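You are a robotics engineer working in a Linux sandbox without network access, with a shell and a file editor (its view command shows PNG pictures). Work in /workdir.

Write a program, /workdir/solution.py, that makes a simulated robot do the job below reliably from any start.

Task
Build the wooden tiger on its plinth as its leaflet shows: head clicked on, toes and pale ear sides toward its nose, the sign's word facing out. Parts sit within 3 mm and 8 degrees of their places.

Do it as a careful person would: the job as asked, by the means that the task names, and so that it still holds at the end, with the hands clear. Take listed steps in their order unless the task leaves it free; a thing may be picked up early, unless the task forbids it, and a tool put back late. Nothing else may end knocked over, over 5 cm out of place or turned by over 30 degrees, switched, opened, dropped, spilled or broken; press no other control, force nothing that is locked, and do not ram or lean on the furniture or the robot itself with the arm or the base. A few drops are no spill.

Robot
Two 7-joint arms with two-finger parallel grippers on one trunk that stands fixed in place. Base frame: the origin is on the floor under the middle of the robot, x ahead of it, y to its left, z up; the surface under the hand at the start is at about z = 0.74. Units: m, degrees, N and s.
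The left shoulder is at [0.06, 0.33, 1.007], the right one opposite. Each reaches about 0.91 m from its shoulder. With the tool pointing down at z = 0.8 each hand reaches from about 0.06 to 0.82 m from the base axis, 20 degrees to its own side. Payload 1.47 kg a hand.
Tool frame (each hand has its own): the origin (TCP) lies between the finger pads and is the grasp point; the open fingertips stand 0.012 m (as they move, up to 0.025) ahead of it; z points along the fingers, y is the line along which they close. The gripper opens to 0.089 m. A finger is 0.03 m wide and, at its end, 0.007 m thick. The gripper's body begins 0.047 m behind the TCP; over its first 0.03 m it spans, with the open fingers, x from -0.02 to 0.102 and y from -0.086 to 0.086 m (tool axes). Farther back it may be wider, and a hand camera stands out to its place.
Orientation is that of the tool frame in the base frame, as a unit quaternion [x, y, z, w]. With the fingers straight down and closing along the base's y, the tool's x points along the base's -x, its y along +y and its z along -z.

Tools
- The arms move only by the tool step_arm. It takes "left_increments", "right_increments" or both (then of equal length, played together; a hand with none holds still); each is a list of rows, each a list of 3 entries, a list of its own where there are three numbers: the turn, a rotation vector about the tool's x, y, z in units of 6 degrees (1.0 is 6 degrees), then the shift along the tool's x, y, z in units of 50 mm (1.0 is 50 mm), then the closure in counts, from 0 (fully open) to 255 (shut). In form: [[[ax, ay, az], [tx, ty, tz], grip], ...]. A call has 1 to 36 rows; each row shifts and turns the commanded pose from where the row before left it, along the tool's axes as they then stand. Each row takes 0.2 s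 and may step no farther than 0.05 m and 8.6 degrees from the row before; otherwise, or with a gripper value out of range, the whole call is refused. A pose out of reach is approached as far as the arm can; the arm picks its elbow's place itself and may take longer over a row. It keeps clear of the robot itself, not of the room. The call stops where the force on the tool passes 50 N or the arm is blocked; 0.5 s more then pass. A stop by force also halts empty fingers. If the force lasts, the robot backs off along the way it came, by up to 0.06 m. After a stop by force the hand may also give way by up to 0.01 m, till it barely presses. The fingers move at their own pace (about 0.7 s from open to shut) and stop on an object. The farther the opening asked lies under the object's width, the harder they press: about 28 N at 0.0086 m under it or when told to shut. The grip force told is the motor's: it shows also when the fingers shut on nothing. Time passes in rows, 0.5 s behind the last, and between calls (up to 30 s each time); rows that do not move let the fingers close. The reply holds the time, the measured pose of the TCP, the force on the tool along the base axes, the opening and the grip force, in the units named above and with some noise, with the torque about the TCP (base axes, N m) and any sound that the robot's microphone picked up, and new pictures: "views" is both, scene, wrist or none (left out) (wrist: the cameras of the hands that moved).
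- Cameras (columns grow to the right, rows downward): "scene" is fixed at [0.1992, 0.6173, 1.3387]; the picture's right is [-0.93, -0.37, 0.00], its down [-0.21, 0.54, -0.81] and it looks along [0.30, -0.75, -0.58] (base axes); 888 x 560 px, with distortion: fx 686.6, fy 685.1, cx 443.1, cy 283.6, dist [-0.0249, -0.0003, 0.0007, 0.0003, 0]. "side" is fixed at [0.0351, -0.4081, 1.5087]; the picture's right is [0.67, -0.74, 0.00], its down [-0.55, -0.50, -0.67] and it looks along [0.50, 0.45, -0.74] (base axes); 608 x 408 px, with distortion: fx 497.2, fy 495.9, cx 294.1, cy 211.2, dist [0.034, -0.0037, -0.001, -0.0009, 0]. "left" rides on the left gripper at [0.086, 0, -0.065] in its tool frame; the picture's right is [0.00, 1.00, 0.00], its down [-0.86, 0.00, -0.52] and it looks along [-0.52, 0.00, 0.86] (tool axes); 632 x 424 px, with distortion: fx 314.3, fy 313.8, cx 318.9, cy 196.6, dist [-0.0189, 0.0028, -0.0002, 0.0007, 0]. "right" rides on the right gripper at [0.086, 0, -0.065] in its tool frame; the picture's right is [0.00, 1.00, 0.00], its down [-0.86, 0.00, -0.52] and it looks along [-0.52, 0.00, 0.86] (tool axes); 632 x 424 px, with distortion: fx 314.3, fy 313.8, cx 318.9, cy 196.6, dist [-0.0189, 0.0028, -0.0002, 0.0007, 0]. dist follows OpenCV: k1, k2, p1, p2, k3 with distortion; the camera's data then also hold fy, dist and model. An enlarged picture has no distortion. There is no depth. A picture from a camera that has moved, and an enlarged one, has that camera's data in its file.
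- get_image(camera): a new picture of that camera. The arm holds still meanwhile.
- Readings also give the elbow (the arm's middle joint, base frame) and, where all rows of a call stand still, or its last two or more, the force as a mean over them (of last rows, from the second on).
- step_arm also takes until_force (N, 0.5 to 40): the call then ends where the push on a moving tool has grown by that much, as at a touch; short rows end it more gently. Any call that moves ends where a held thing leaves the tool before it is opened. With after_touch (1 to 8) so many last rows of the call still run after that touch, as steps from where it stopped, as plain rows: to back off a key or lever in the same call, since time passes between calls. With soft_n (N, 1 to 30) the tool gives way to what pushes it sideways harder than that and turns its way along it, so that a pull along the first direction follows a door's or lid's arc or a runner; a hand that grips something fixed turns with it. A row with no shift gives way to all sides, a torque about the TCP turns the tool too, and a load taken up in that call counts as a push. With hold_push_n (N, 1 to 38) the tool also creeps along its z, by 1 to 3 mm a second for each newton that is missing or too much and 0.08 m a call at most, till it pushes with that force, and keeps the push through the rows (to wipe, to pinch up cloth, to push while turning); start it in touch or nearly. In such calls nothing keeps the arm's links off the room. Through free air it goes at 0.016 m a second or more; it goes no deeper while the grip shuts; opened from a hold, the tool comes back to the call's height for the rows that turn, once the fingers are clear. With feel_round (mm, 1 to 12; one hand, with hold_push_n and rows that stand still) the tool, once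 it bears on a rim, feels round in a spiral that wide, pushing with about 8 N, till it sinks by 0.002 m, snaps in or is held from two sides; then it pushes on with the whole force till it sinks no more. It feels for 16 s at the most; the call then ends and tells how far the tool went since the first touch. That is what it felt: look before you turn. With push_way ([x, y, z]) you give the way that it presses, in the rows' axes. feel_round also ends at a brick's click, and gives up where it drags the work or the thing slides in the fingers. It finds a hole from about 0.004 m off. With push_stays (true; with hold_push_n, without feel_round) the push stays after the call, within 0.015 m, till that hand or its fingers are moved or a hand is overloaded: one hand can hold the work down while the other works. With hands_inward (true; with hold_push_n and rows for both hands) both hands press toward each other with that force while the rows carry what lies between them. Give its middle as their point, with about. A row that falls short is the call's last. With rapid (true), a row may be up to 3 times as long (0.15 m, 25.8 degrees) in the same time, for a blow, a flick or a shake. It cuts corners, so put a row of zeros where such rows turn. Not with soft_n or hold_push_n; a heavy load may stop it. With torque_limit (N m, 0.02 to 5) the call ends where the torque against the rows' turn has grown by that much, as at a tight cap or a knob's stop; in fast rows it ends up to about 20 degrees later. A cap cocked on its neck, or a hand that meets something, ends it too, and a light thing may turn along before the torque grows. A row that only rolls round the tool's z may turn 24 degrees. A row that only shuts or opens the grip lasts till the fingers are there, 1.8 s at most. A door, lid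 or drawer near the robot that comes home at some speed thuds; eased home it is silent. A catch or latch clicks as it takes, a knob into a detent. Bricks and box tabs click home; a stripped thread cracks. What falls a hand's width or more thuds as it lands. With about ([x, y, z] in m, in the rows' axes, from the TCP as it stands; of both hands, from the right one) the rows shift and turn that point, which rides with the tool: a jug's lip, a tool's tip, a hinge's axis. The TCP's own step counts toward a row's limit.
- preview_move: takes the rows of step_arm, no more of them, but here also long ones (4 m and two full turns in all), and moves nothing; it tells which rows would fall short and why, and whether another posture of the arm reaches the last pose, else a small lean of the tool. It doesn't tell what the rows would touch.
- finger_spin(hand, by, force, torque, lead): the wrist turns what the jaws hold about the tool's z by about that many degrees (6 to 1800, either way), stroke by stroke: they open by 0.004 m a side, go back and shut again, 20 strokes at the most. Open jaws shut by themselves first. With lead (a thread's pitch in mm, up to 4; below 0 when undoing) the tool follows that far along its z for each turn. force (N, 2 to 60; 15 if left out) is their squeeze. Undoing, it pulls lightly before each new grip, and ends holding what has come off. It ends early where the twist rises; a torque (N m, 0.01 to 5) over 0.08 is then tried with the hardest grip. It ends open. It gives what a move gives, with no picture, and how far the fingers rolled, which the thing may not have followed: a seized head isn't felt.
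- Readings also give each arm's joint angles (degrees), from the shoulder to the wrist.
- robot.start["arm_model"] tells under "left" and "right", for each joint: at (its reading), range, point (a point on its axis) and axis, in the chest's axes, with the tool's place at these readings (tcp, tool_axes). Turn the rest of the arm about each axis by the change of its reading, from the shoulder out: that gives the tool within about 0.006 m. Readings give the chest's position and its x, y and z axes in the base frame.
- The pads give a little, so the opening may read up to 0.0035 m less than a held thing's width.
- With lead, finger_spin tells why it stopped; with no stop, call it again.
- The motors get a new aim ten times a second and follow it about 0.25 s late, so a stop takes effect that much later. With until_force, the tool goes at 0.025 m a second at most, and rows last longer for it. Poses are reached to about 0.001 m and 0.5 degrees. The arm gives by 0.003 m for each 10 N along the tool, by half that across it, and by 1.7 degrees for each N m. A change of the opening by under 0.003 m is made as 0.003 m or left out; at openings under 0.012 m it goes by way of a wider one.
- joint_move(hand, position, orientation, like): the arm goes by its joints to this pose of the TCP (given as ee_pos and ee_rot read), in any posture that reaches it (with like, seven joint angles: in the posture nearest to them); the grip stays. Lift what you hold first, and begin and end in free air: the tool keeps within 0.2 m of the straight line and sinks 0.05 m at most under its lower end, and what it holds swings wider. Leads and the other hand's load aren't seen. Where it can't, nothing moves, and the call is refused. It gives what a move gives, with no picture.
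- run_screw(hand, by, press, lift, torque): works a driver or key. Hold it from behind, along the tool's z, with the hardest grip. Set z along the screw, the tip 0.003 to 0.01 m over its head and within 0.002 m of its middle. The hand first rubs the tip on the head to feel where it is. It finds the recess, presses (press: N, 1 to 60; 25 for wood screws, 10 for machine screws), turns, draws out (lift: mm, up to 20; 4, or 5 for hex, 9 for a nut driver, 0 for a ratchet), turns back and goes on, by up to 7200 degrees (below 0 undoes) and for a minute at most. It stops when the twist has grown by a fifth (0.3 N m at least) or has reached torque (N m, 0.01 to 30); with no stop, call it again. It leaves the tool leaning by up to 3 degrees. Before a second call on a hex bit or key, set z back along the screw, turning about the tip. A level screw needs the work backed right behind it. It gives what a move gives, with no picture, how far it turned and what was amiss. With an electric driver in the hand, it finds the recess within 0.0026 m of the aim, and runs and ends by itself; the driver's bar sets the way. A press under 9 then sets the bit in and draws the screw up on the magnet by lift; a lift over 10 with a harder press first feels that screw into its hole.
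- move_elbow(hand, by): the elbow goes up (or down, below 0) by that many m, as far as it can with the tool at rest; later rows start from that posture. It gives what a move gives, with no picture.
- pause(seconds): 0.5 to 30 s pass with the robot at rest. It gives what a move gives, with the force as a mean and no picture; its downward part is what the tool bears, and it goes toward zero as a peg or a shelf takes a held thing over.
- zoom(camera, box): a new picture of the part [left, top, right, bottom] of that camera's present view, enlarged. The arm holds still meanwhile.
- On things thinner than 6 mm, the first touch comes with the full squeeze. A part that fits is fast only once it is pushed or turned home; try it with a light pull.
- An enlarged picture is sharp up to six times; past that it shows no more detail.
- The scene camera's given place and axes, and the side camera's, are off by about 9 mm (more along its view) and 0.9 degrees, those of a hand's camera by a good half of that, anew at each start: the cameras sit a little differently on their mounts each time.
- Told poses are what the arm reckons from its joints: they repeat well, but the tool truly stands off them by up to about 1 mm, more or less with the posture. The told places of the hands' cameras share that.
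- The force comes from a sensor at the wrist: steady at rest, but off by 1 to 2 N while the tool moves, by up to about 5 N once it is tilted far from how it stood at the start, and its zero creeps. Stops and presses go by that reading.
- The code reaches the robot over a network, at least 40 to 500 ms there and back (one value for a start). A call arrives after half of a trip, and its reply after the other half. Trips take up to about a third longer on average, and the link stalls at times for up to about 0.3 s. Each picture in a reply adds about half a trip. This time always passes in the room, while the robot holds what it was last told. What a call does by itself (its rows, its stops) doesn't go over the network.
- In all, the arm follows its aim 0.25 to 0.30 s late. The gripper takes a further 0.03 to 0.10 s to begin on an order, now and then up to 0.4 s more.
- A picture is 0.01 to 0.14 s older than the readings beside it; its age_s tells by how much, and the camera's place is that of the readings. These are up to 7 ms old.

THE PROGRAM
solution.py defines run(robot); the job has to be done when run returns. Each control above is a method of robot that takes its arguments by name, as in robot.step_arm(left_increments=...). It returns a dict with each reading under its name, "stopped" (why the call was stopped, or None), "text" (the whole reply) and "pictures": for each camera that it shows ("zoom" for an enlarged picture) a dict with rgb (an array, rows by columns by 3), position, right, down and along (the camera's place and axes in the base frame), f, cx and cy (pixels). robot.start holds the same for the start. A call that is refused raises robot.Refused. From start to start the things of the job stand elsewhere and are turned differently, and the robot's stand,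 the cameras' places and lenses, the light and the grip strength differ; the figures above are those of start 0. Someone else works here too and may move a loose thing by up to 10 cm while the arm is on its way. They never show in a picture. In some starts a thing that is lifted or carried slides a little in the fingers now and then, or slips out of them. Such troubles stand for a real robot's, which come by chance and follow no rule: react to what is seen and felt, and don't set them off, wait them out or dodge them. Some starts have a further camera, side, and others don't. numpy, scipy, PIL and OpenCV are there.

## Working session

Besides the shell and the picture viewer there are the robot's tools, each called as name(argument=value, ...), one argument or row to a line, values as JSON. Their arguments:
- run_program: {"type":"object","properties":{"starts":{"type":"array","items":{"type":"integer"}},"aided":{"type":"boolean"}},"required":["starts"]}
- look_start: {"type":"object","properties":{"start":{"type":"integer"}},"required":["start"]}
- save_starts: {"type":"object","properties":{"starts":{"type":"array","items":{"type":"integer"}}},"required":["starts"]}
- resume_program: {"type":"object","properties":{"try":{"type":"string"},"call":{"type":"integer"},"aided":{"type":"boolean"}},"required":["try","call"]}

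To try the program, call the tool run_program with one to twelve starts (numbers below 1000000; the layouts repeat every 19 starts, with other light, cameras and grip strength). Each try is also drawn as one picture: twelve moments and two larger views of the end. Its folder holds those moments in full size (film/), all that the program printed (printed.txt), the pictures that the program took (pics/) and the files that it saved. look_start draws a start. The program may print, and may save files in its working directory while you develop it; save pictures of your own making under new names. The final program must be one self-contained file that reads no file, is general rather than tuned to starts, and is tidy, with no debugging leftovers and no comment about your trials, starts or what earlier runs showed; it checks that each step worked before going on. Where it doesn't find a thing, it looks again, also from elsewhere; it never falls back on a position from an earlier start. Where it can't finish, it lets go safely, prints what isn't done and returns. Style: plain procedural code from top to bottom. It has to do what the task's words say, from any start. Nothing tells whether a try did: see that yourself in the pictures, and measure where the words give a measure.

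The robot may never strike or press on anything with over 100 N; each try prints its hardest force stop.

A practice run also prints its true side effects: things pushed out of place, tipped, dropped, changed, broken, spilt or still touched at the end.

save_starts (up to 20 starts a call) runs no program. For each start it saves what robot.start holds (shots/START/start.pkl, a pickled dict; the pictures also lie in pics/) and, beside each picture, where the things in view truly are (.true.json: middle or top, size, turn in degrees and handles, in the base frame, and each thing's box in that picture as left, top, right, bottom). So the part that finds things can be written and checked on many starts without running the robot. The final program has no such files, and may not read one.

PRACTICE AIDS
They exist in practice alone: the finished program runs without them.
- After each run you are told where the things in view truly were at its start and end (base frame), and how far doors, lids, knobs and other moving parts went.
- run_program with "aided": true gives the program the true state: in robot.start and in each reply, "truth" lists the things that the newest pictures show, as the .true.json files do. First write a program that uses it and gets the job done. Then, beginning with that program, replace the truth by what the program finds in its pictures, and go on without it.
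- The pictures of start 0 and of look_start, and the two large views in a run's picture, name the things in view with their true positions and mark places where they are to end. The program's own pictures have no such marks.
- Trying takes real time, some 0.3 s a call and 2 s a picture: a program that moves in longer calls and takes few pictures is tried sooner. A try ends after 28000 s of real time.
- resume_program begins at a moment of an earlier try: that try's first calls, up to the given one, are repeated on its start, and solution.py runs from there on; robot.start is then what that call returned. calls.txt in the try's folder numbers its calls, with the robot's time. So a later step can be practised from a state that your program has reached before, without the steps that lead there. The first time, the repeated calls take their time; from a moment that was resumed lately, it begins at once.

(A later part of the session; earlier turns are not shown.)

```bash
cd /workdir; cat dev/p3_fit.py dev/p4_arm.py
```

```text
# ---------------------------------------------------------------- fitting shapes to pictures

# Redness, greenness and darkness that each colour has against the bare table.
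TINTS = {"orange": (1, 0, 0), "wood": (0.5, 0, 0), "green": (-0.2, 1, 0), "white": (0, 0, -0.2),
         "black": (0, 0, 1), "hole": (0.6, 0, 1), "pocket": (-0.2, 1, 0), "bore": (0, 0, 0), None: (0, 0, 0)}


def camera_of(view):
    """The camera's pose in the base frame."""
    return view["tool"] @ state["camera"][view["hand"]]


def project(view, points):
    local = apply(inverse(camera_of(view)), points)
    depth = np.maximum(local[..., 2], 1e-3)
    return local[..., :2] / depth[..., None] * view["f"] + view["centre"], depth


def rays(view, pixels):
    """Directions through pixels, scaled to unit depth."""
    flat = (np.asarray(pixels, float) - view["centre"]) / view["f"]
    return np.c_[flat, np.ones(len(flat))] @ camera_of(view)[:3, :3].T


def in_picture(view, pixels, margin=0):
    return ((pixels >= margin) & (pixels <= view["size"] - 1 - margin)).all(-1)


def first_hits(view, pixels, placed):
    """For each pixel the index and depth of the nearest of the (solid, pose) pairs, or -1."""
    origin, directions = camera_of(view)[:3, 3], rays(view, pixels)
    index, depth = np.full(len(pixels), -1), np.full(len(pixels), np.inf)
    for k, (body, T) in enumerate(placed):
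        outline = project(view, apply(T, body["points"]))[0]
        near = np.flatnonzero(((pixels >= outline.min(0)) & (pixels <= outline.max(0))).all(1))
        if not len(near):
            continue
        normals = body["planes"][:, :3] @ T[:3, :3].T
        outside = normals @ (origin - T[:3, 3]) + body["planes"][:, 3]
        slope = directions[near] @ normals.T
        cross = -outside / np.where(np.abs(slope) < 1e-12, 1e-12, slope)
        enter = np.where(slope < 0, cross, 0).max(1)
        leave = np.where(slope >= 0, cross, np.inf).min(1)
        hit = (enter < leave) & (enter < depth[near])
        index[near[hit]], depth[near[hit]] = k, enter[hit]
    return index, depth


def outline_samples(view, solids, T, others, count):
    """Visible points on a shape's edges: place, outward direction in the picture, change of tint."""
    loops = []
    for body in solids:
        points = apply(T, body["points"])
        pixels = project(view, points)[0]
        order = cv2.convexHull(pixels.astype(np.float32), returnPoints=False)[:, 0]
        order = np.r_[order, order[0]]
        steps = np.diff(pixels[order], axis=0)
        loops.append((points[order], steps, np.r_[0, np.cumsum(np.linalg.norm(steps, axis=1))]))
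    spacing = max(2.5, sum(run[-1] for _, _, run in loops) / count)
    places, outward, owner = [], [], []
    for k, (points, steps, run) in enumerate(loops):
        along = np.arange(spacing / 2, run[-1], spacing)
        side = np.searchsorted(run, along) - 1
        length = np.diff(run)[side, None]
        places.append(points[side] + (along - run[side])[:, None] / length * (points[side + 1] - points[side]))
        outward.append(steps[side][:, ::-1] * (1, -1) / length)
        owner.append(np.full(len(along), k))
    places, outward, owner = np.concatenate(places), np.concatenate(outward), np.concatenate(owner)
    pixels, depth = project(view, places)
    placed = [(body, T) for body in solids] + others
    colours = np.array([body["colour"] for body, _ in placed] + [None])
    marks = np.array([body["mark"] for body, _ in placed] + [False])
    hits, hit_depth = first_hits(view, np.r_[pixels - outward, pixels + 2 * outward], placed)
    inner, outer = np.split(hits, 2)
    behind = hit_depth[len(pixels):] - depth
    keep = in_picture(view, pixels, 4) & (inner == owner) & (behind > -0.002)
    keep &= (colours[outer] != colours[owner]) | marks[owner] | (outer >= len(solids)) | (behind > 0.008)
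    tints = np.array([TINTS[colour] for colour in colours], float)
    return places[keep], outward[keep], (tints[owner] - tints[outer])[keep]


def edge_strength(view, pixels, outward, tint, half):
    """How much each step along the outward lines looks like the expected edge."""
    steps = np.arange(-half - 3, half + 4, dtype=float)
    lines = pixels[:, None] + steps[:, None] * outward[:, None]
    across = outward[:, None, ::-1] * (1, -1)
    colour = sum(cv2.remap(view["smooth"], (lines + side * across).astype(np.float32), None, cv2.INTER_LINEAR,
                           borderMode=cv2.BORDER_REPLICATE) for side in (-1.5, 0, 1.5)) / 3
    light = colour.sum(2) + 30
    red, green, blue = np.moveaxis(colour, 2, 0)
    tints = np.stack([(red - green) / light * 4, (2 * green - red - blue) / light * 2, -np.log(light)], 2)
    change = tints[:, :-6] - tints[:, 6:]
    size = np.linalg.norm(tint, axis=1, keepdims=True)
    agree = np.einsum("nkc,nc->nk", change, tint / np.maximum(size, 1e-6))
    gate = np.where(size > 0.25, np.clip(0.25 + agree * 5, 0.05, 1), 0.8)
    slope = np.linalg.norm(colour[:, 4:-2] - colour[:, 2:-4], axis=2)
    return slope, gate * slope / np.sqrt(light[:, 3:-3]) / 1.5


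def edge_offsets(view, solids, T, others, reach, count=900):
    """Where the picture's edges lie against a shape's, within reach (m) of them.

    Gives the points, the way in which each was measured, its offset (m) and its weight.
    """
    places, outward, tint = outline_samples(view, solids, T, others, count)
    if len(places) < 3:
        return np.zeros((0, 3)), np.zeros((0, 3)), np.zeros(0), np.zeros(0)
    pixels, depth = project(view, places)
    window = max(reach * view["f"] / np.median(depth), 2.0)
    half = int(np.ceil(window)) + 1
    slope, strength = edge_strength(view, pixels, outward, tint, half)
    steps = np.arange(1 - half, half)
    peak = (slope[:, 1:-1] >= slope[:, :-2]) & (slope[:, 1:-1] > slope[:, 2:])
    strength = np.minimum(strength[:, 1:-1], 3) * peak
    best = (strength * np.exp(-1.5 * (steps / window) ** 2)).argmax(1)
    rows = np.arange(len(best))
    before, top, after = (slope[rows, best + k] for k in range(3))
    offset = steps[best] + np.clip(0.5 * (after - before) / np.maximum(2 * top - before - after, 1e-6), -0.5, 0.5)
    weight = np.clip((strength[rows, best] - 0.15) / 0.6, 0, 1)
    axes = camera_of(view)[:3, :3]
    flat = (pixels - view["centre"]) / view["f"]
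    ways = np.c_[outward, -(outward * flat).sum(1)] @ axes.T
    return places, ways, offset * depth / view["f"], weight


def reaches(first):
    """Shrinking search distances for a fit."""
    return [max(first * 0.65 ** k, 0.0006) for k in range(3 + int(np.log(first / 0.0006) / np.log(1 / 0.65)))]


def solve(slopes, offsets, weights, scale, stiffness, pull):
    """Robust least squares with a Gaussian prior."""
    step = np.zeros(slopes.shape[1])
    for widen in (4, 2, 1, 1, 1):
        robust = weights / (1 + ((offsets - slopes @ step) / (scale * widen)) ** 2) ** 2 / scale ** 2
        step = np.linalg.solve(slopes.T @ (slopes * robust[:, None]) + stiffness,
                               slopes.T @ (robust * offsets) + stiffness @ pull)
    return step


def prior(shift, degrees, axes=np.eye(3)):
    """Stiffness of a pose that is known to within these amounts along and about the given axes."""
    sigma = np.r_[np.broadcast_to(shift, 3), np.radians(np.broadcast_to(degrees, 3))]
    both = np.kron(np.eye(2), axes)
    return both @ np.diag(sigma ** -2.0) @ both.T


def fit(solids, sightings, start, stiffness, reach):
    """Refine a pose on the pictures' edges.

    A sighting is (view, frame, others): the pose is sought in that frame, and the
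    (solid, pose) pairs of others may hide it.
    """
    middle = corners(solids).mean(0)
    T = start
    for window in reaches(reach):
        centre = apply(T, middle)
        rows = []
        for view, frame, others in sightings:
            places, ways, offset, weight = edge_offsets(view, solids, frame @ T, others, window)
            places, ways = apply(inverse(frame), places), ways @ frame[:3, :3]
            rows.append((np.c_[ways, np.cross(places - centre, ways)], offset, weight * 40 / max(len(weight), 100)))
        pull = np.r_[apply(start, middle) - centre, turn_vector(start[:3, :3] @ T[:3, :3].T)]
        T = nudged(T, solve(*map(np.concatenate, zip(*rows)), window / 2, stiffness, pull), centre)
    return T


def support(view, solids, T, others):
    """The share of a shape's visible edges that a picture bears out, and their length in steps."""
    _, _, offset, weight = edge_offsets(view, solids, T, others, 0.0006, np.inf)
    pixel = project(view, T[:3, 3])[1] / view["f"]
    found = (np.abs(offset) < 0.0003 + 0.6 * pixel) * np.minimum(2 * weight, 1)
    return found.sum() / max(len(found), 40), len(found)


# ---------------------------------------------------------------- the arms

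def call(name, **arguments):
    reply = getattr(state["robot"], name)(**arguments)
    state["readings"].update(reply)
    return reply


def reading(hand, name):
    return np.array(state["readings"][f"{hand}_{name}"], float)


def other(hand):
    return HANDS[1 - HANDS.index(hand)]


def outward(hand):
    return 1 if hand == "left" else -1


def told_tool(hand):
    return pose(reading(hand, "ee_pos"), Rotation.from_quat(reading(hand, "ee_rot")).as_matrix())


def tool(hand):
    """The tool's pose, in step with the place last told for its camera."""
    return told_tool(hand) @ state["offset"][hand]


def chain(hand, angles):
    """The joints' axes and points, and the tool's pose, at these joint angles."""
    model, T = state["arm"][hand], state["chest"]
    axes, points = [], []
    for axis, point, angle in zip(model["axis"], model["point"], angles - model["at"]):
        axes.append(T[:3, :3] @ axis)
        points.append(T[:3, :3] @ point + T[:3, 3])
        R = about(axis, angle)
        T = T @ pose(point - R @ point, R)
    return np.array(axes), np.array(points), T @ pose(model["tcp"], model["tool_axes"].T)


def solve_arm(hand, goal, angles, swivel, margins):
    """Joint angles near the given ones that reach a pose and keep margins to the joints' ends, or None."""
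    low, high = state["arm"][hand]["range"].T + margins * [[1], [-1]]
    for count in range(40):
        axes, points, T = chain(hand, angles)
        error = np.r_[goal[:3, 3] - T[:3, 3], 0.3 * turn_vector(goal[:3, :3] @ T[:3, :3].T)]
        if np.linalg.norm(error) < 0.0005 and count > 8:
            return angles if low[6] < angles[6] < high[6] else None
        slopes = np.r_[np.cross(axes, T[:3, 3] - points).T, 0.3 * axes.T]
        back = slopes.T @ np.linalg.inv(slopes @ slopes.T + 2e-4 * np.eye(6))
        ease = np.clip(angles, low + 8, high - 8) - angles
        ease[2] = 0.5 * (swivel - angles[2])
        step = np.degrees(back @ error) + (count < 14) * (np.eye(7) - back @ slopes) @ ease
        angles = angles + step * min(1, 25 / max(np.abs(step).max(), 1e-9))
        angles = np.r_[np.clip(angles, low, high)[:6], wrap(angles[6])]
    return None


def posture(hand, goal, near=None):
    """Elbow-up joint angles for a tool pose, or None. With near, they continue from those angles."""
    margins = np.array([(12, 12, 12, 30, 12, 12, 12), (12, 12, 12, 8, 12, 12, 12)])
    if near is not None:
        angles = solve_arm(hand, goal, near, near[2], np.maximum(margins - 9, 3))
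        return angles if angles is not None and np.abs(angles - near).max() < 70 else None
    wrist = apply(goal, (0, 0, -0.2)) - apply(state["chest"], state["arm"][hand]["point"][0])
    if np.linalg.norm(wrist) > 0.76:
        return None
    side, azimuth = -outward(hand), heading(wrist)
    upright = turn(np.cross(goal[:3, 2], -Z)) @ goal[:3, :3]
    seed = np.array([side * azimuth, 0, 0, 115, 0, 65, wrap(side * (azimuth - heading(upright[:, 0])))])
    for swivel in (0, 35, -35):
        angles = solve_arm(hand, goal, seed, swivel, margins)
        if angles is not None:
            return angles
    return None


def arm_balls(hand, angles):
    """Centres of the balls that cover the wrist, the forearm and the elbow."""
    _, points, T = chain(hand, angles)
    knuckle, wrist, elbow = apply(T, (0, 0, -0.235)), points[4], points[3]
    return np.r_[np.linspace(knuckle, wrist, 3), np.linspace(wrist, elbow, 8)[1:]]


def clearance(solids, T, points, within=0.04):
    """Least distance from a shape at pose T to the table and to some points, up to within."""
    own = corners(solids)
    least = min(within, apply(T, own)[:, 2].min() - state["table"])
    local = apply(inverse(T), points)
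    local = local[((local > own.min(0) - within) & (local < own.max(0) + within)).all(1)]
    for body in solids:
        low, high = body["points"].min(0) - within, body["points"].max(0) + within
        near = local[((local > low) & (local < high)).all(1)]
        if len(near):
            least = min(least, distance_to([body], near).min())
    return least


def arm_clearance(hand, angles, points):
    balls = arm_balls(hand, angles)
    least = balls[:, 2].min() - state["table"]
    points = points[points[:, 2] > balls[:, 2].min() - 0.11]
    if len(points):
        least = min(least, cKDTree(balls).query(points)[0].min())
    return least - 0.065


def hand_shape(hand):
    """The hand as it is now, with what it holds, in the tool frame."""
    solids, load = PALM + finger_shape(state["opening"][hand]), state["load"][hand]
    if load:
        solids = solids + [solid(apply(load["held"], box(*bounds(load["part"]["kind"]).T)) * 1000, None)]
    return solids


def arm_points(hand, angles):
    """Points that cover one arm and its hand, for the other arm to keep clear of."""
    shell = 0.06 * np.array([unit(v) for v in grid(*[(-1, -0.4, 0.4, 1)] * 3)])
    own = apply(chain(hand, angles)[2], skin(hand_shape(hand), 0.008))
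    return np.r_[own, (arm_balls(hand, angles)[:, None] + shell).reshape(-1, 3)]


def located():
    return [part for part in state["parts"] if part["pose"] is not None]


def obstacles(without=None):
    """Points on all that stands on the table, but for one part."""
    parts = [apply(part["pose"], SKINS[part["kind"]]) for part in located() if part is not without]
    return np.concatenate([state["clutter"]] + parts)


def thinned(points, step=0.008):
    return points[np.unique((points / step).round().astype(int), axis=0, return_index=True)[1]]


def swing_clearance(hand, first, last, points):
    """Least clearance along a move by the joints."""
    solids, least = hand_shape(hand), np.inf
    for angles in np.linspace(first, last, int(np.abs(last - first).max() / 3) + 3):
        least = min(least, clearance(solids, chain(hand, angles)[2], points), arm_clearance(hand, angles, points))
    return least


def check_loads(mover, reply):
    """Notice that a hand has lost what it held."""
    for hand, load in state["load"].items():
        told = hand == mover and "left the tool" in (reply["stopped"] or "")
        if load and (told or reading(hand, "finger_gap") < load["width"] / 2):
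            state["load"][hand], state["opening"][hand] = None, 0.0
            raise Mishap(f"the {load['part']['kind']} slipped out of the fingers")


def move(hand, name, /, touch=False, **arguments):
    """Make a move that may only be stopped if it is meant to touch something."""
    try:
        reply = call(name, **arguments)
    except state["robot"].Refused as why:
        raise Mishap(f"a move was refused: {why}") from why
    check_loads(hand, reply)
    if reply["stopped"] and not touch:
        raise Mishap(f"the {hand} arm was stopped: {reply['stopped']}")
    return reply


def slide(hand, goal, step=0.04, **options):
    """Move the tool straight to a pose, in rows of at most step."""
    start = tool(hand)
    shift, spin = goal[:3, 3] - start[:3, 3], turn_vector(start[:3, :3].T @ goal[:3, :3])
    count = int(np.clip(np.ceil(max(np.linalg.norm(shift) / step, np.degrees(np.linalg.norm(spin)) / 7)), 1, 36))
    rows = [[(np.degrees(spin) / count / 6).tolist(),
             (shift @ start[:3, :3] @ turn(spin * k / count) / count / 0.05).tolist(),
             state["counts"][hand]] for k in range(count)]
    return move(hand, "step_arm", **{f"{hand}_increments": rows}, **options)


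def still_rows(hand, count=1):
    return {f"{hand}_increments": [[[0, 0, 0], [0, 0, 0], state["counts"][hand]]] * count}


def set_fingers(hand, opening):
    """Drive the fingers to an opening, and tell the gap that they reach."""
    state["counts"][hand] = int(np.interp(opening, (0, 0.022, 0.044, 0.0669, OPEN), (255, 192, 128, 64, 0)))
    call("step_arm", **still_rows(hand))
    state["opening"][hand] = float(np.clip(reading(hand, "finger_gap"), 0, OPEN))
    return state["opening"][hand]


def find_way(hand, goal):
    """The lowest clear way to a pose: (clearance, where to rise to, where to swing to, its joint angles)."""
    now, start, end = reading(hand, "joint angles"), tool(hand), posture(hand, goal)
    if end is None:
        raise Mishap(f"the {hand} arm cannot reach where it has to go")
    points = np.r_[thinned(obstacles()), arm_points(other(hand), reading(other(hand), "joint angles"))]
    best = (-np.inf,)
    for height in min(start[2, 3], goal[2, 3]) + np.arange(0, 0.4, 0.03):
        up, over = raised(start, height), raised(goal, height)
        first = posture(hand, up, now) if height > start[2, 3] else now
        last = posture(hand, over, end)
        if first is not None and last is not None:
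            room = swing_clearance(hand, first, last, points)
            if room > best[0] + 0.002:
                best = (room, up, over, last)
            if room > 0.02:
                break
    return best


def swing(hand, goal, angles, halvings=0):
    """Go to a pose by the joints, in halves if the way strays far from a straight line or is refused."""
    path = np.linspace(reading(hand, "joint angles"), angles, 25)
    places = np.array([chain(hand, values)[2][:3, 3] for values in path])
    astray = np.linalg.norm(places - np.linspace(places[0], places[-1], len(places)), axis=1).max()
    if astray < 0.12 and places[:, 2].min() > places[[0, -1], 2].min() - 0.03:
        told = goal @ inverse(state["offset"][hand])
        try:
            move(hand, "joint_move", hand=hand, position=told[:3, 3].tolist(), like=angles.tolist(),
                 orientation=Rotation.from_matrix(told[:3, :3]).as_quat().tolist())
            return
        except Mishap as what:
            if halvings > 2 or not isinstance(what.__cause__, state["robot"].Refused):
                raise
    swing(hand, chain(hand, path[12])[2] @ state["offset"][hand], path[12], halvings + 1)
    swing(hand, goal, angles, halvings + 1)


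def travel(hand, goal):
    """Bring the tool to a pose, rising over what stands in the way."""
    if apart(tool(hand), goal)[0] < 0.002 and apart(tool(hand), goal)[1] < 2:
        return
    room, *way = find_way(hand, goal)
    while room < 0.012 and tool(hand)[2, 3] < 1.05:
        before = tool(hand)[2, 3]
        slide(hand, shifted(tool(hand), 0.08 * Z))
        room, *way = find_way(hand, goal)
        if tool(hand)[2, 3] < before + 0.04:
            break
    if room < 0.004:
        raise Mishap(f"the {hand} arm has no clear way")
    up, over, angles = way
    if up[2, 3] > tool(hand)[2, 3] + 0.001:
        slide(hand, up)
    swing(hand, over, angles)
    if over[2, 3] > goal[2, 3] + 0.001:
        slide(hand, goal, 0.02)


def park(hand):
    travel(hand, pose((0.25, 0.5 * outward(hand), 1.15), downward(45 * outward(hand))))
```

```bash
cd /workdir; cat dev/p5_look.py dev/p6_find.py
```

```text
# ---------------------------------------------------------------- looking

GOOD_FIT = 0.6
FRONT = {"ear": 0, "sign": 1}  # the axis against which a flat part faces
SIGHT = 0.29  # the usual distance of a close look


def make_view(hand, picture):
    """A picture without distortion, with the pose of the tool that took it."""
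    rgb, f, (cx, cy) = picture["rgb"], picture["f"], (picture["cx"], picture["cy"])
    if "dist" in picture:
        lens, square = (np.array([[f, 0, cx], [0, fy, cy], [0, 0, 1]]) for fy in (picture["fy"], f))
        maps = cv2.initUndistortRectifyMap(lens, np.array(picture["dist"]), None, square, rgb.shape[1::-1], cv2.CV_32FC1)
        rgb = cv2.remap(rgb, *maps, cv2.INTER_LINEAR, borderMode=cv2.BORDER_REPLICATE)
    axes = Rotation.from_matrix(np.transpose([picture["right"], picture["down"], picture["along"]])).as_matrix()
    return {"hand": hand, "tool": pose(picture["position"], axes) @ inverse(CAMERA), "opening": state["opening"][hand],
            "f": f, "centre": np.array([cx, cy]), "size": np.array(rgb.shape[1::-1]),
            "smooth": cv2.GaussianBlur(rgb.astype(np.float32), (0, 0), 0.8)}


def planned_view(hand, T):
    """The whole view that a hand's camera would have with the tool at T."""
    return dict(state["lens"][hand], tool=T, opening=state["opening"][hand])


def snap(hand, points=None):
    """A new picture from a hand's camera, enlarged round some points if they are given."""
    if points is None:
        picture = call("get_image", camera=hand)["pictures"][hand]
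    else:
        whole = planned_view(hand, tool(hand))
        pixels = np.clip(project(whole, points)[0], 0, whole["size"])
        low, high = pixels.min(0), pixels.max(0)
        size = np.clip((high - low) * 1.15 + 24, (105, 70), whole["size"])
        corner = np.clip((low + high - size) / 2, 0, whole["size"] - size)
        picture = call("zoom", camera=hand, box=np.r_[corner, corner + size].astype(int).tolist())["pictures"]["zoom"]
    view = make_view(hand, picture)
    state["offset"][hand] = inverse(told_tool(hand)) @ view["tool"]
    return view


def fingers_in(view):
    return [(body, view["tool"]) for body in finger_shape(view["opening"])]


def hand_in(view):
    """The (solid, pose) pairs of the fingers in a picture, and of what they hold."""
    load = state["load"][view["hand"]]
    held = [(body, view["tool"] @ load["held"]) for body in SHAPES[load["part"]["kind"]]] if load else []
    return fingers_in(view) + held


def covering(view, placed, grow=0):
    """Mask of the pixels that (solid, pose) pairs cover."""
    mask = np.zeros(view["size"][::-1], np.uint8)
    for body, T in placed:
        pixels, depth = project(view, apply(T, body["points"]))
        if (depth > 0.005).any():
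            outline = np.clip(pixels[depth > 0.005], -9999, 9999).round().astype(np.int32)
            cv2.fillConvexPoly(mask, cv2.convexHull(outline), 1)
    return cv2.dilate(mask, np.ones((2 * grow + 1, 2 * grow + 1), np.uint8)) > 0


def outline_of(kind, T):
    return apply(T, corners(SHAPES[kind]))


def shape_of(kind):
    """A part's solids. The plinth is seen as one piece with the legs that stand in it."""
    legs = [STEPS[part["step"]] for part in state["parts"] if kind == "plinth" and part["step"] in LEGS]
    return SHAPES[kind] + [solid(body["points"] * 1000 + place, body["colour"], body["mark"])
                           for leg, _, place, _ in legs for body in SHAPES[leg]]


def neighbours(kind, T, without=None):
    """The (solid, pose) pairs of the known parts that are near enough to hide a part or to show behind it."""
    near, own = [], cKDTree(apply(T, SKINS[kind][::20]))
    for part in state["parts"]:
        place = part["pose"]
        if kind == "plinth" and part["step"] is not None:
            place = None if part["step"] in LEGS else T @ part["seat"]
        if place is not None and part is not without:
            if own.query(apply(place, SKINS[part["kind"]][::20]))[0].min() < (0.2 if kind == "plinth" else 0.08):
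                near += [(body, place) for body in SHAPES[part["kind"]]]
    return near


def shown(view, kind, T, others=()):
    """The share of a part that lies in a picture, clear of the hand and of other (solid, pose) pairs."""
    pixels, depth = project(view, apply(T, SKINS[kind][::len(SKINS[kind]) // 100]))
    seen = in_picture(view, pixels, 3) & (depth > 0.02)
    seen[seen] = first_hits(view, pixels[seen], hand_in(view) + list(others))[1] > depth[seen] - 0.001
    return seen.mean()


def sight_line(view, point):
    return camera_of(view)[:3, 3] - point


def view_merit(view, kind, T, others):
    """How well a part would show in a view: from near, from aslant and, if it has a front, from there."""
    sight = sight_line(view, middle_of(kind, T))
    facing = -unit(sight) @ T[:3, FRONT[kind]] if kind in FRONT else 1
    if np.linalg.norm(sight) > 0.4 or not 18 < lean(unit(sight)) < 58 or abs(facing) < 0.35:
        return 0.0
    line = middle_of(kind, T) + np.linspace(0.2, 1, 20)[:, None] * sight
    blocked = len(state["clutter"]) and cKDTree(line).query(state["clutter"])[0].min() < 0.012
    return shown(view, kind, T, others) * (0.5 if blocked else 1) * (0.6 if kind == "sign" and facing < 0 else 1)


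def look_at(kind, T, without=None, radius=0.0, unlike=None):
    """An enlarged picture of a part's place and a radius round it, or None if it can't be seen.

    A hand moves for it if it has to, or to look from another side than the view unlike.
    """
    others, points, middle = neighbours(kind, T, without), thinned(obstacles()), middle_of(kind, T)
    spots = [(0.05, hand, tool(hand)) for hand in HANDS if not radius]
    stances = ((0, SIGHT), (0, 0.37), (-15, 0.35))
    for hand, yaw, (pitch, distance) in itertools.product(HANDS, range(0, 360, 30), stances):
        axes = downward(yaw + 13 * state["mishaps"], pitch)
        G = pose(middle - apply(pose(axes=axes) @ CAMERA, about(X, 6) @ Z * distance), axes)
        way, angle = apart(tool(hand), G)
        spots.append((-0.1 * way - 0.0002 * angle - 2 * radius * (distance > SIGHT), hand, G))
    spots = [(bonus + view_merit(view, kind, T, others), hand, G) for bonus, hand, G in spots
             if (view := planned_view(hand, G))
             and not (unlike and unit(sight_line(view, middle)) @ unit(sight_line(unlike, middle)) > 0.75)]
    for worth, hand, G in sorted(spots, key=lambda spot: -spot[0]):
        if worth < 0.1:
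            break
        if apart(tool(hand), G)[0] > 0.002:
            angles = posture(hand, G) if G[1, 3] * outward(hand) > -0.2 else None
            if angles is None or swing_clearance(hand, angles, angles, points) < 0.025:
                continue
            park(other(hand))
            travel(hand, G)
        return snap(hand, np.r_[outline_of(kind, T), ring(radius, middle)])
    return None


def refit(kind, T, views, reach, without=None, sink=0.001, tilt=1.5, others=()):
    """Fit a resting part to pictures, from a pose near the right one. Gives the pose and the last picture's support."""
    solids, others = shape_of(kind), neighbours(kind, T, without) + list(others)
    sightings = [(view, np.eye(4), hand_in(view) + others) for view in views]
    tilt = tilt if abs(T[2, 2]) > 0.95 else 3 * tilt
    T = fit(solids, sightings, T, prior((2 * reach, 2 * reach, sink), (tilt, tilt, 25)), reach)
    return T, *support(views[-1], solids, T, sightings[-1][2])


def first_good(fits):
    """The first (pose, support, ...) fit that is well borne out, or else the best one."""
    best = next(fits)
    while best[1] < 0.78 and (found := next(fits, None)):
        best = max(best, found, key=lambda candidate: candidate[1] - 0.04 * (candidate is found))
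    return best


def merit(fitted):
    """How much speaks for a (pose, support, length of edge) fit against others."""
    return (fitted[1] - 0.45) * fitted[2]


def measure(part, views, reach, least=GOOD_FIT, **options):
    """A part's pose from pictures of its place. Raises a mishap if it is not there."""
    shifts = np.r_[[0 * Z], ring(reach, 0)[::4], ring(2 * reach, 0)[::2]]
    T, share, _ = first_good(refit(part["kind"], shifted(part["pose"], shift), views, reach, part, **options)
                             for shift in shifts)
    if share < least:
        raise Mishap(f"the {part['kind']} is not where it was")
    return T


def calibrate(views, parts, reach):
    """Adjust the cameras' mounts, the table's height and the parts' places till all pictures agree.

    The open fingers show in each picture and fix where the cameras sit on the hands.
    Each picture's own pose may give by as much as the arm's reckoning is off.
    """
    sigma = np.r_[[0.005, 0.005, 0.01, 0.015, 0.015, 0.015] * 2, 0.002,
                  ([0.0007] * 3 + [0.0026] * 3) * len(views), [0.02, 0.02, 0.2] * len(parts)]
    blocks = np.cumsum([12, 1, 6 * len(views)])
    moved, pads = np.zeros(len(sigma)), pad_shape(OPEN)
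    pairs = [(i, k) for i, view in enumerate(views) for k, part in enumerate(parts)
             if shown(view, part["kind"], part["pose"]) > 0.6]
    for window in reaches(reach):
        rows = []
        for i, k in pairs + [(i, None) for i in range(len(views))]:
            view, camera = views[i], camera_of(views[i])
            if k is None:
                places, ways, offset, weight = edge_offsets(view, pads, view["tool"], fingers_in(view)[2:], window / 2)
            else:
                kind, T = parts[k]["kind"], parts[k]["pose"]
                hidden = hand_in(view) + neighbours(kind, T, parts[k])
                places, ways, offset, weight = edge_offsets(view, SHAPES[kind], T, hidden, window, 400)
            slope = np.zeros((len(places), len(sigma)))
            mounts, table, own, placing = np.split(slope, blocks, 1)
            way, first = ways @ camera[:3, :3], 6 * HANDS.index(view["hand"])
            mounts[:, first:first + 6] = -np.c_[way, np.cross(apply(inverse(camera), places), way)]
            if k is not None:
                table[:, 0] = ways[:, 2]
                own[:, 6 * i:6 * i + 6] = -np.c_[ways, np.cross(places - view["tool"][:3, 3], ways)]
                placing[:, 3 * k:3 * k + 3] = np.c_[ways[:, :2], np.cross(places - T[:3, 3], ways)[:, 2]]
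            rows.append((slope, offset, weight * (0.5 if k is None else 0.1)))
        step = solve(*map(np.concatenate, zip(*rows)), max(window / 2, 0.0005), np.diag(sigma ** -2), -moved)
        moved += step
        mounts, table, own, placing = np.split(step, blocks)
        state["table"] += table[0]
        for hand, twist in zip(HANDS, mounts.reshape(2, 6)):
            state["camera"][hand] = state["camera"][hand] @ pose(twist[:3], turn(twist[3:]))
        for view, twist in zip(views, own.reshape(-1, 6)):
            view["tool"] = nudged(view["tool"], twist, view["tool"][:3, 3])
        for part, (x, y, yaw) in zip(parts, placing.reshape(-1, 3)):
            part["pose"] = nudged(part["pose"], np.array([x, y, table[0], 0, 0, yaw]), part["pose"][:3, 3])


# ---------------------------------------------------------------- finding the parts

MAIN_COLOUR = {"plinth": "green", "stand": "wood", "ruff": "white"}
# Where the stand holds things upright.
STAND_PLACES = [("sign", (0, -0.028, 0.004)), ("ear", (-0.055, 0.0253, 0.006)), ("ear", (-0.005, 0.0253, 0.006)),
                ("tail", (0.045, 0.0253, 0.004))]
BASES = ("plinth", "stand")
SEARCH_ORDER = (("body",), ("head",), ("front leg", "hind leg"), ("tail",), ("ruff",))
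# Where the left hand looks over the table from: position, yaw and pitch. The right one mirrors it.
SURVEY = (((0.36, 0.10, 1.07), -165, 12), ((0.54, 0.12, 1.09), -15, 10),
          ((0.53, 0.34, 1.09), 50, 10), ((0.35, 0.34, 1.07), 130, 10))
CELL = 0.004
AREA = np.array([(0.10, -0.50), (0.86, 0.60)])


def ground(view, pixels):
    """Where the rays through pixels meet the table's plane."""
    origin, directions = camera_of(view)[:3, 3], rays(view, pixels)
    return origin + directions * ((state["table"] - origin[2]) / np.minimum(directions[:, 2:], -1e-6))


def colour_masks(view):
    """The pixels of each colour, judged against the table's, and those that the fingers leave free."""
    if "masks" not in view:
        free = ~covering(view, hand_in(view), 4)
        pixels = grid(*[range(0, size, 6) for size in view["size"]]).astype(int)
        colours = view["smooth"][pixels[:, 1], pixels[:, 0]] + 4
        weights = free[pixels[:, 1], pixels[:, 0]] * (colours.max(1) < 1.4 * colours.min(1))
        weights = weights * np.exp(-((ground(view, pixels)[:, :2] - (0.45, 0)) ** 2 / (0.02, 0.12)).sum(1)) + 1e-9
        plain = np.array([np.quantile(channel, 0.5, weights=weights, method="inverted_cdf") for channel in colours.T])
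        red, green, blue = np.moveaxis(np.log((view["smooth"] + 4) / plain), 2, 0)
        warmth, light = red - green, (red + green + blue) / 3
        masks = {"orange": warmth > 0.3, "green": warmth < -0.14, "wood": (warmth > 0.09) & (warmth < 0.3) & (light > -0.5),
                 "white": (np.abs(warmth) < 0.09) & (light > 0.25)}
        masks["orange"] = ndimage.binary_closing(masks["orange"], iterations=3)
        bare = (np.abs(warmth) < 0.07) & (np.abs(green - blue) < 0.14) & (light > -0.55) & (light < 0.22)
        view["masks"] = dict(masks, free=free, plain=bare, coloured=ndimage.binary_dilation(np.maximum(red, green) - blue > 0.22, iterations=5),
                             bare=ndimage.binary_erosion(bare | ~free, iterations=4, border_value=1))
    return view["masks"]


def pixels_of(view, points):
    """Rows and columns of points in a picture, and which of them it shows."""
    pixels, depth = project(view, points)
    seen = in_picture(view, pixels) & (depth > 0.02)
    columns, rows = np.where(seen[:, None], pixels, 0).round().astype(int).T
    return rows, columns, seen & colour_masks(view)["free"][rows, columns]


def colour_volumes(views):
    """For each colour and each cell over the table, how well all pictures agree on that colour."""
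    axes = [np.arange(low, high, CELL) for low, high in AREA.T] + [state["table"] + np.arange(CELL / 2, 0.076, CELL)]
    points = grid(*axes)
    colours = ("orange", "green", "wood", "white")
    votes, count = np.zeros((len(colours), len(points)), np.uint8), np.zeros(len(points), np.uint8)
    for view in views:
        rows, columns, seen = pixels_of(view, points)
        count += seen
        for vote, colour in zip(votes, colours):
            vote += seen & colour_masks(view)[colour][rows, columns]
    return {colour: ((vote / np.maximum(count, 2).astype(np.float32)) ** 2).reshape([len(axis) for axis in axes])
            for vote, colour in zip(votes, colours)}


def cells_of(points):
    return np.floor((points - np.r_[AREA[0] - CELL / 2, state["table"]]) / CELL).astype(int)


@functools.cache
def rest_poses(kind):
    """The ways in which a part can lie firmly on a table."""
    core = lattice(SHAPES[kind], 0.003)
    middle = core[distance_to(SHAPES[kind], core) < 0].mean(0)
    points, rests = corners(SHAPES[kind]) - middle, []
    tipped = ring(np.sin(0.15), [0, 0, -np.cos(0.15)])
    for *down, offset in sorted(ConvexHull(points).equations.tolist(), key=lambda plane: -plane[3]):
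        if all(T[2, :3] @ down > -0.9 for T in rests):
            R = Rotation.align_vectors([-Z], [down])[0].as_matrix()
            if (points @ R.T @ tipped.T).max(0).min() > -offset:
                rests.append(pose(-offset * Z - R @ middle, R))
    return rests


def usual_poses(kind):
    """The ways in which a part comes: upright, but for the tail, which lies on either side."""
    return [T for T in rest_poses(kind) if (abs(T[2, 1]) > 0.9 if kind == "tail" else T[2, 2] > 0.99)]


@functools.cache
def filling(kind):
    """Points that fill a part and a little more."""
    points = lattice(SHAPES[kind], 0.003, 0.006)
    return points[distance_to(SHAPES[kind], points) < 0.005]


@functools.cache
def probes(kind):
    """Points in a part's main colour, and points close round it."""
    solids = [body for body in SHAPES[kind] if not body["mark"]]
    coloured = [body for body in solids if body["colour"] == MAIN_COLOUR.get(kind, "orange")]
    points, rng = lattice(solids, 0.003, 0.012), np.random.default_rng(0)
    inside, around = distance_to(coloured, points) < -0.0005, np.abs(distance_to(solids, points) - 0.008) < 0.003
    return rng.choice(points[inside], 100), rng.choice(points[around], 160)


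def matches(kind, volume, rest):
    """(score, pose) pairs at which a part fills its colour's cells, with few of them close round it."""
    inside, around = probes(kind)
    layer = cells_of(apply(rest, inside).mean(0) + state["table"] * Z)[2]
    spots, found = np.argwhere(volume[:, :, layer] > 0.3), []
    for yaw in range(0, 360, 10):
        T = pose(np.r_[AREA[0], state["table"]], about(Z, yaw)) @ rest
        cells = cells_of(apply(T, np.r_[inside, around]))
        weights = np.repeat([1 / len(inside), -1 / len(around)], [len(inside), len(around)]) * (cells[:, 2] >= 0)
        x, y = (np.clip(spots[:, k, None] + cells[:, k], 0, volume.shape[k] - 1) for k in (0, 1))
        scores = volume[x, y, np.clip(cells[:, 2], 0, volume.shape[2] - 1)] @ weights
        while len(scores) and scores.max() > 0.25:
            best = spots[scores.argmax()]
            found.append((scores.max(), shifted(T, np.r_[best * CELL, 0])))
            scores = scores * (np.linalg.norm(spots - best, axis=1) * CELL > 0.03)
    return found


def likely_places(kinds, volumes):
    """Places where one of these parts may be, the best first, each a list of (score, kind, pose)."""
    found = []
    for kind in kinds:
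        volume = volumes[MAIN_COLOUR.get(kind, "orange")].copy()
        for part in located():
            cells = cells_of(apply(part["pose"], filling(part["kind"])))
            volume[tuple(np.clip(cells, 0, np.array(volume.shape) - 1).T)] = 0
        found += [(score, kind, T) for rest in usual_poses(kind) for score, T in matches(kind, volume, rest)]
    places = []
    for score, kind, T in sorted(found, key=lambda item: -item[0]):
        near = [place for place in places if np.linalg.norm(middle_of(kind, T) - middle_of(*place[0][1:])) < 0.03]
        if not near:
            places.append([(score, kind, T)])
        elif score > 0.6 * near[0][0][0] and all(kind != known or apart(T, U)[1] > 15 for _, known, U in near[0]):
            near[0].append((score, kind, T))
    return places


def map_clutter(views):
    """Points on what stands about besides the known parts: coloured things, and leaflets that lean away."""
    axes = [np.arange(0.1, 1.0, 0.01), np.arange(-0.65, 0.65, 0.01), state["table"] + np.arange(0, 0.28, 0.01)]
    points, shape = grid(*axes), [len(axis) for axis in axes]
    known = [(body, part["pose"]) for part in located() for body in SHAPES[part["kind"]]]
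    clear, coloured, count = np.zeros((3, *shape), int)
    for view in views:
        rows, columns, seen = (values.reshape(shape) for values in pixels_of(view, points))
        masks, explained = colour_masks(view), covering(view, known, 9)
        clear += seen & (masks["bare"] | explained)[rows, columns]
        coloured += seen & (masks["coloured"] & ~explained)[rows, columns]
        count += seen
    patches = ndimage.label(ndimage.binary_opening((clear >= np.maximum(0.7 * count, 2))[:, :, 0], iterations=2))[0]
    table = patches == np.bincount(patches[patches > 0], minlength=1).argmax()
    state["bare"] = points.reshape(*shape, 3)[:, :, 0][ndimage.binary_erosion(ndimage.binary_fill_holes(table), iterations=6)]
    hidden = np.maximum.accumulate(table, 0) & (clear[:, :, 0] == 0)
    leaflets = ndimage.binary_dilation(ndimage.binary_opening(hidden, np.ones((8, 14))), iterations=4, mask=hidden)
    leaflets = ndimage.binary_closing(leaflets, np.ones((1, 15)))
    taken = (coloured >= np.maximum(0.8 * count, 2)) & (clear == 0) & ~ndimage.binary_dilation(leaflets, iterations=2)[:, :, None]
    taken = ndimage.binary_propagation(taken & (np.arange(shape[2]) == 0), np.ones((3, 3, 3)), taken)
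    for k in range(shape[2]):
        taken[k // 2:, :, k] |= leaflets[:shape[0] - k // 2]
    state["clutter"] = points[(taken & ~ndimage.binary_erosion(taken)).ravel()]


def survey(variant):
    """Whole pictures of the table from both hands. Each variant looks from other places."""
    views = []
    for hand in HANDS:
        park(other(hand))
        if not state["load"][hand]:
            set_fingers(hand, OPEN)
        side = outward(hand)
        for (x, y, z), yaw, pitch in SURVEY:
            place = (x, y * side * (1 + 0.12 * variant) + 0.04, z + 0.02 * variant)
            G = pose(place, downward((yaw + 30 * variant) * side, pitch))
            if posture(hand, G) is not None:
                travel(hand, G)
                views.append(snap(hand))
    return views


def part_called(kind):
    return next(part for part in state["parts"] if part["kind"] == kind)


def missing(kinds=tuple(SHAPES)):
    held = [load["part"] for load in state["load"].values() if load]
    return [part for part in state["parts"] if part["kind"] in kinds and part["pose"] is None
            and part["step"] is None and not any(part is load for load in held)]


def set_pose(part, T):
    """Note where a part is. What is built on the plinth moves with it."""
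    if part["kind"] == "plinth":
        for built in state["parts"]:
            if built["step"] is not None:
                built["pose"] = None if T is None else T @ built["seat"]
    elif part["step"] is not None and T is not None:
        part["seat"] = inverse(part_called("plinth")["pose"]) @ T
    part["pose"] = T


def taken_up(kind, T):
    """Whether a part at this pose would fill much the same space as a known one."""
    for part in located():
        inside = distance_to(SHAPES[part["kind"]], apply(inverse(part["pose"]) @ T, SKINS[kind][::10])) < 0.001
        if inside.mean() > (0.55 if part["kind"] in BASES else 0.3):
            return True
    return False


def best_fit(guesses, view):
    """The kind, pose and support of the (kind, pose) guess that a picture bears out best."""
    for reach, kept in ((0.005, 6), (0.003, 2), (0.0015, 1)):
        fits = [(kind, *refit(kind, T, [view], reach)) for kind, T in guesses]
        fits.sort(key=lambda found: -merit(found[1:]))
        guesses = [found[:2] for found in fits[:kept]]
    return fits[0][:3]


def identify(guesses):
    """Look closely at one place, and note the part that one of the (kind, pose) guesses finds there."""
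    guesses = [(kind, T) for kind, T in guesses if missing([kind]) and not taken_up(kind, T)]
    view = look_at(*guesses[0]) if guesses else None
    if view is not None:
        kind, T, share = best_fit(guesses[:80], view)
        if share > GOOD_FIT:
            set_pose(missing([kind])[0], T)


def find_standing(groups, volumes):
    """Find missing parts that stand on the table as they came. The kinds in a group look alike from afar."""
    for kinds in groups:
        if missing(kinds):
            for place in likely_places(kinds, volumes)[:len(missing(kinds)) + 2]:
                identify([(kind, T) for _, kind, T in place])


def find_in_stand():
    stand = part_called("stand")["pose"]
    for kind, place in STAND_PLACES if stand is not None else ():
        yaws = range(0, 360, 90 if kind == "tail" else 180)
        identify([(kind, stand @ pose(place, about(Z, yaw))) for yaw in yaws])


def set_up_cameras(views):
    """Learn from the plinth how the cameras sit on the hands. Tells whether it was in sight."""
    places = likely_places(["plinth"], colour_volumes(views))
    if not places:
        return False
    merits = []
    for _, _, T in places[0]:
        good = sorted(views, key=lambda view: -shown(view, "plinth", T) / project(view, T[:3, 3])[1])[:3]
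        merits.append(np.mean([refit("plinth", T, [view], 0.015, sink=0.005)[1] for view in good]))
    if max(merits) < GOOD_FIT:
        return False
    plinth = part_called("plinth")
    plinth["pose"] = places[0][np.argmax(merits)][2]
    calibrate(views, [plinth], 0.02)
    return True
```

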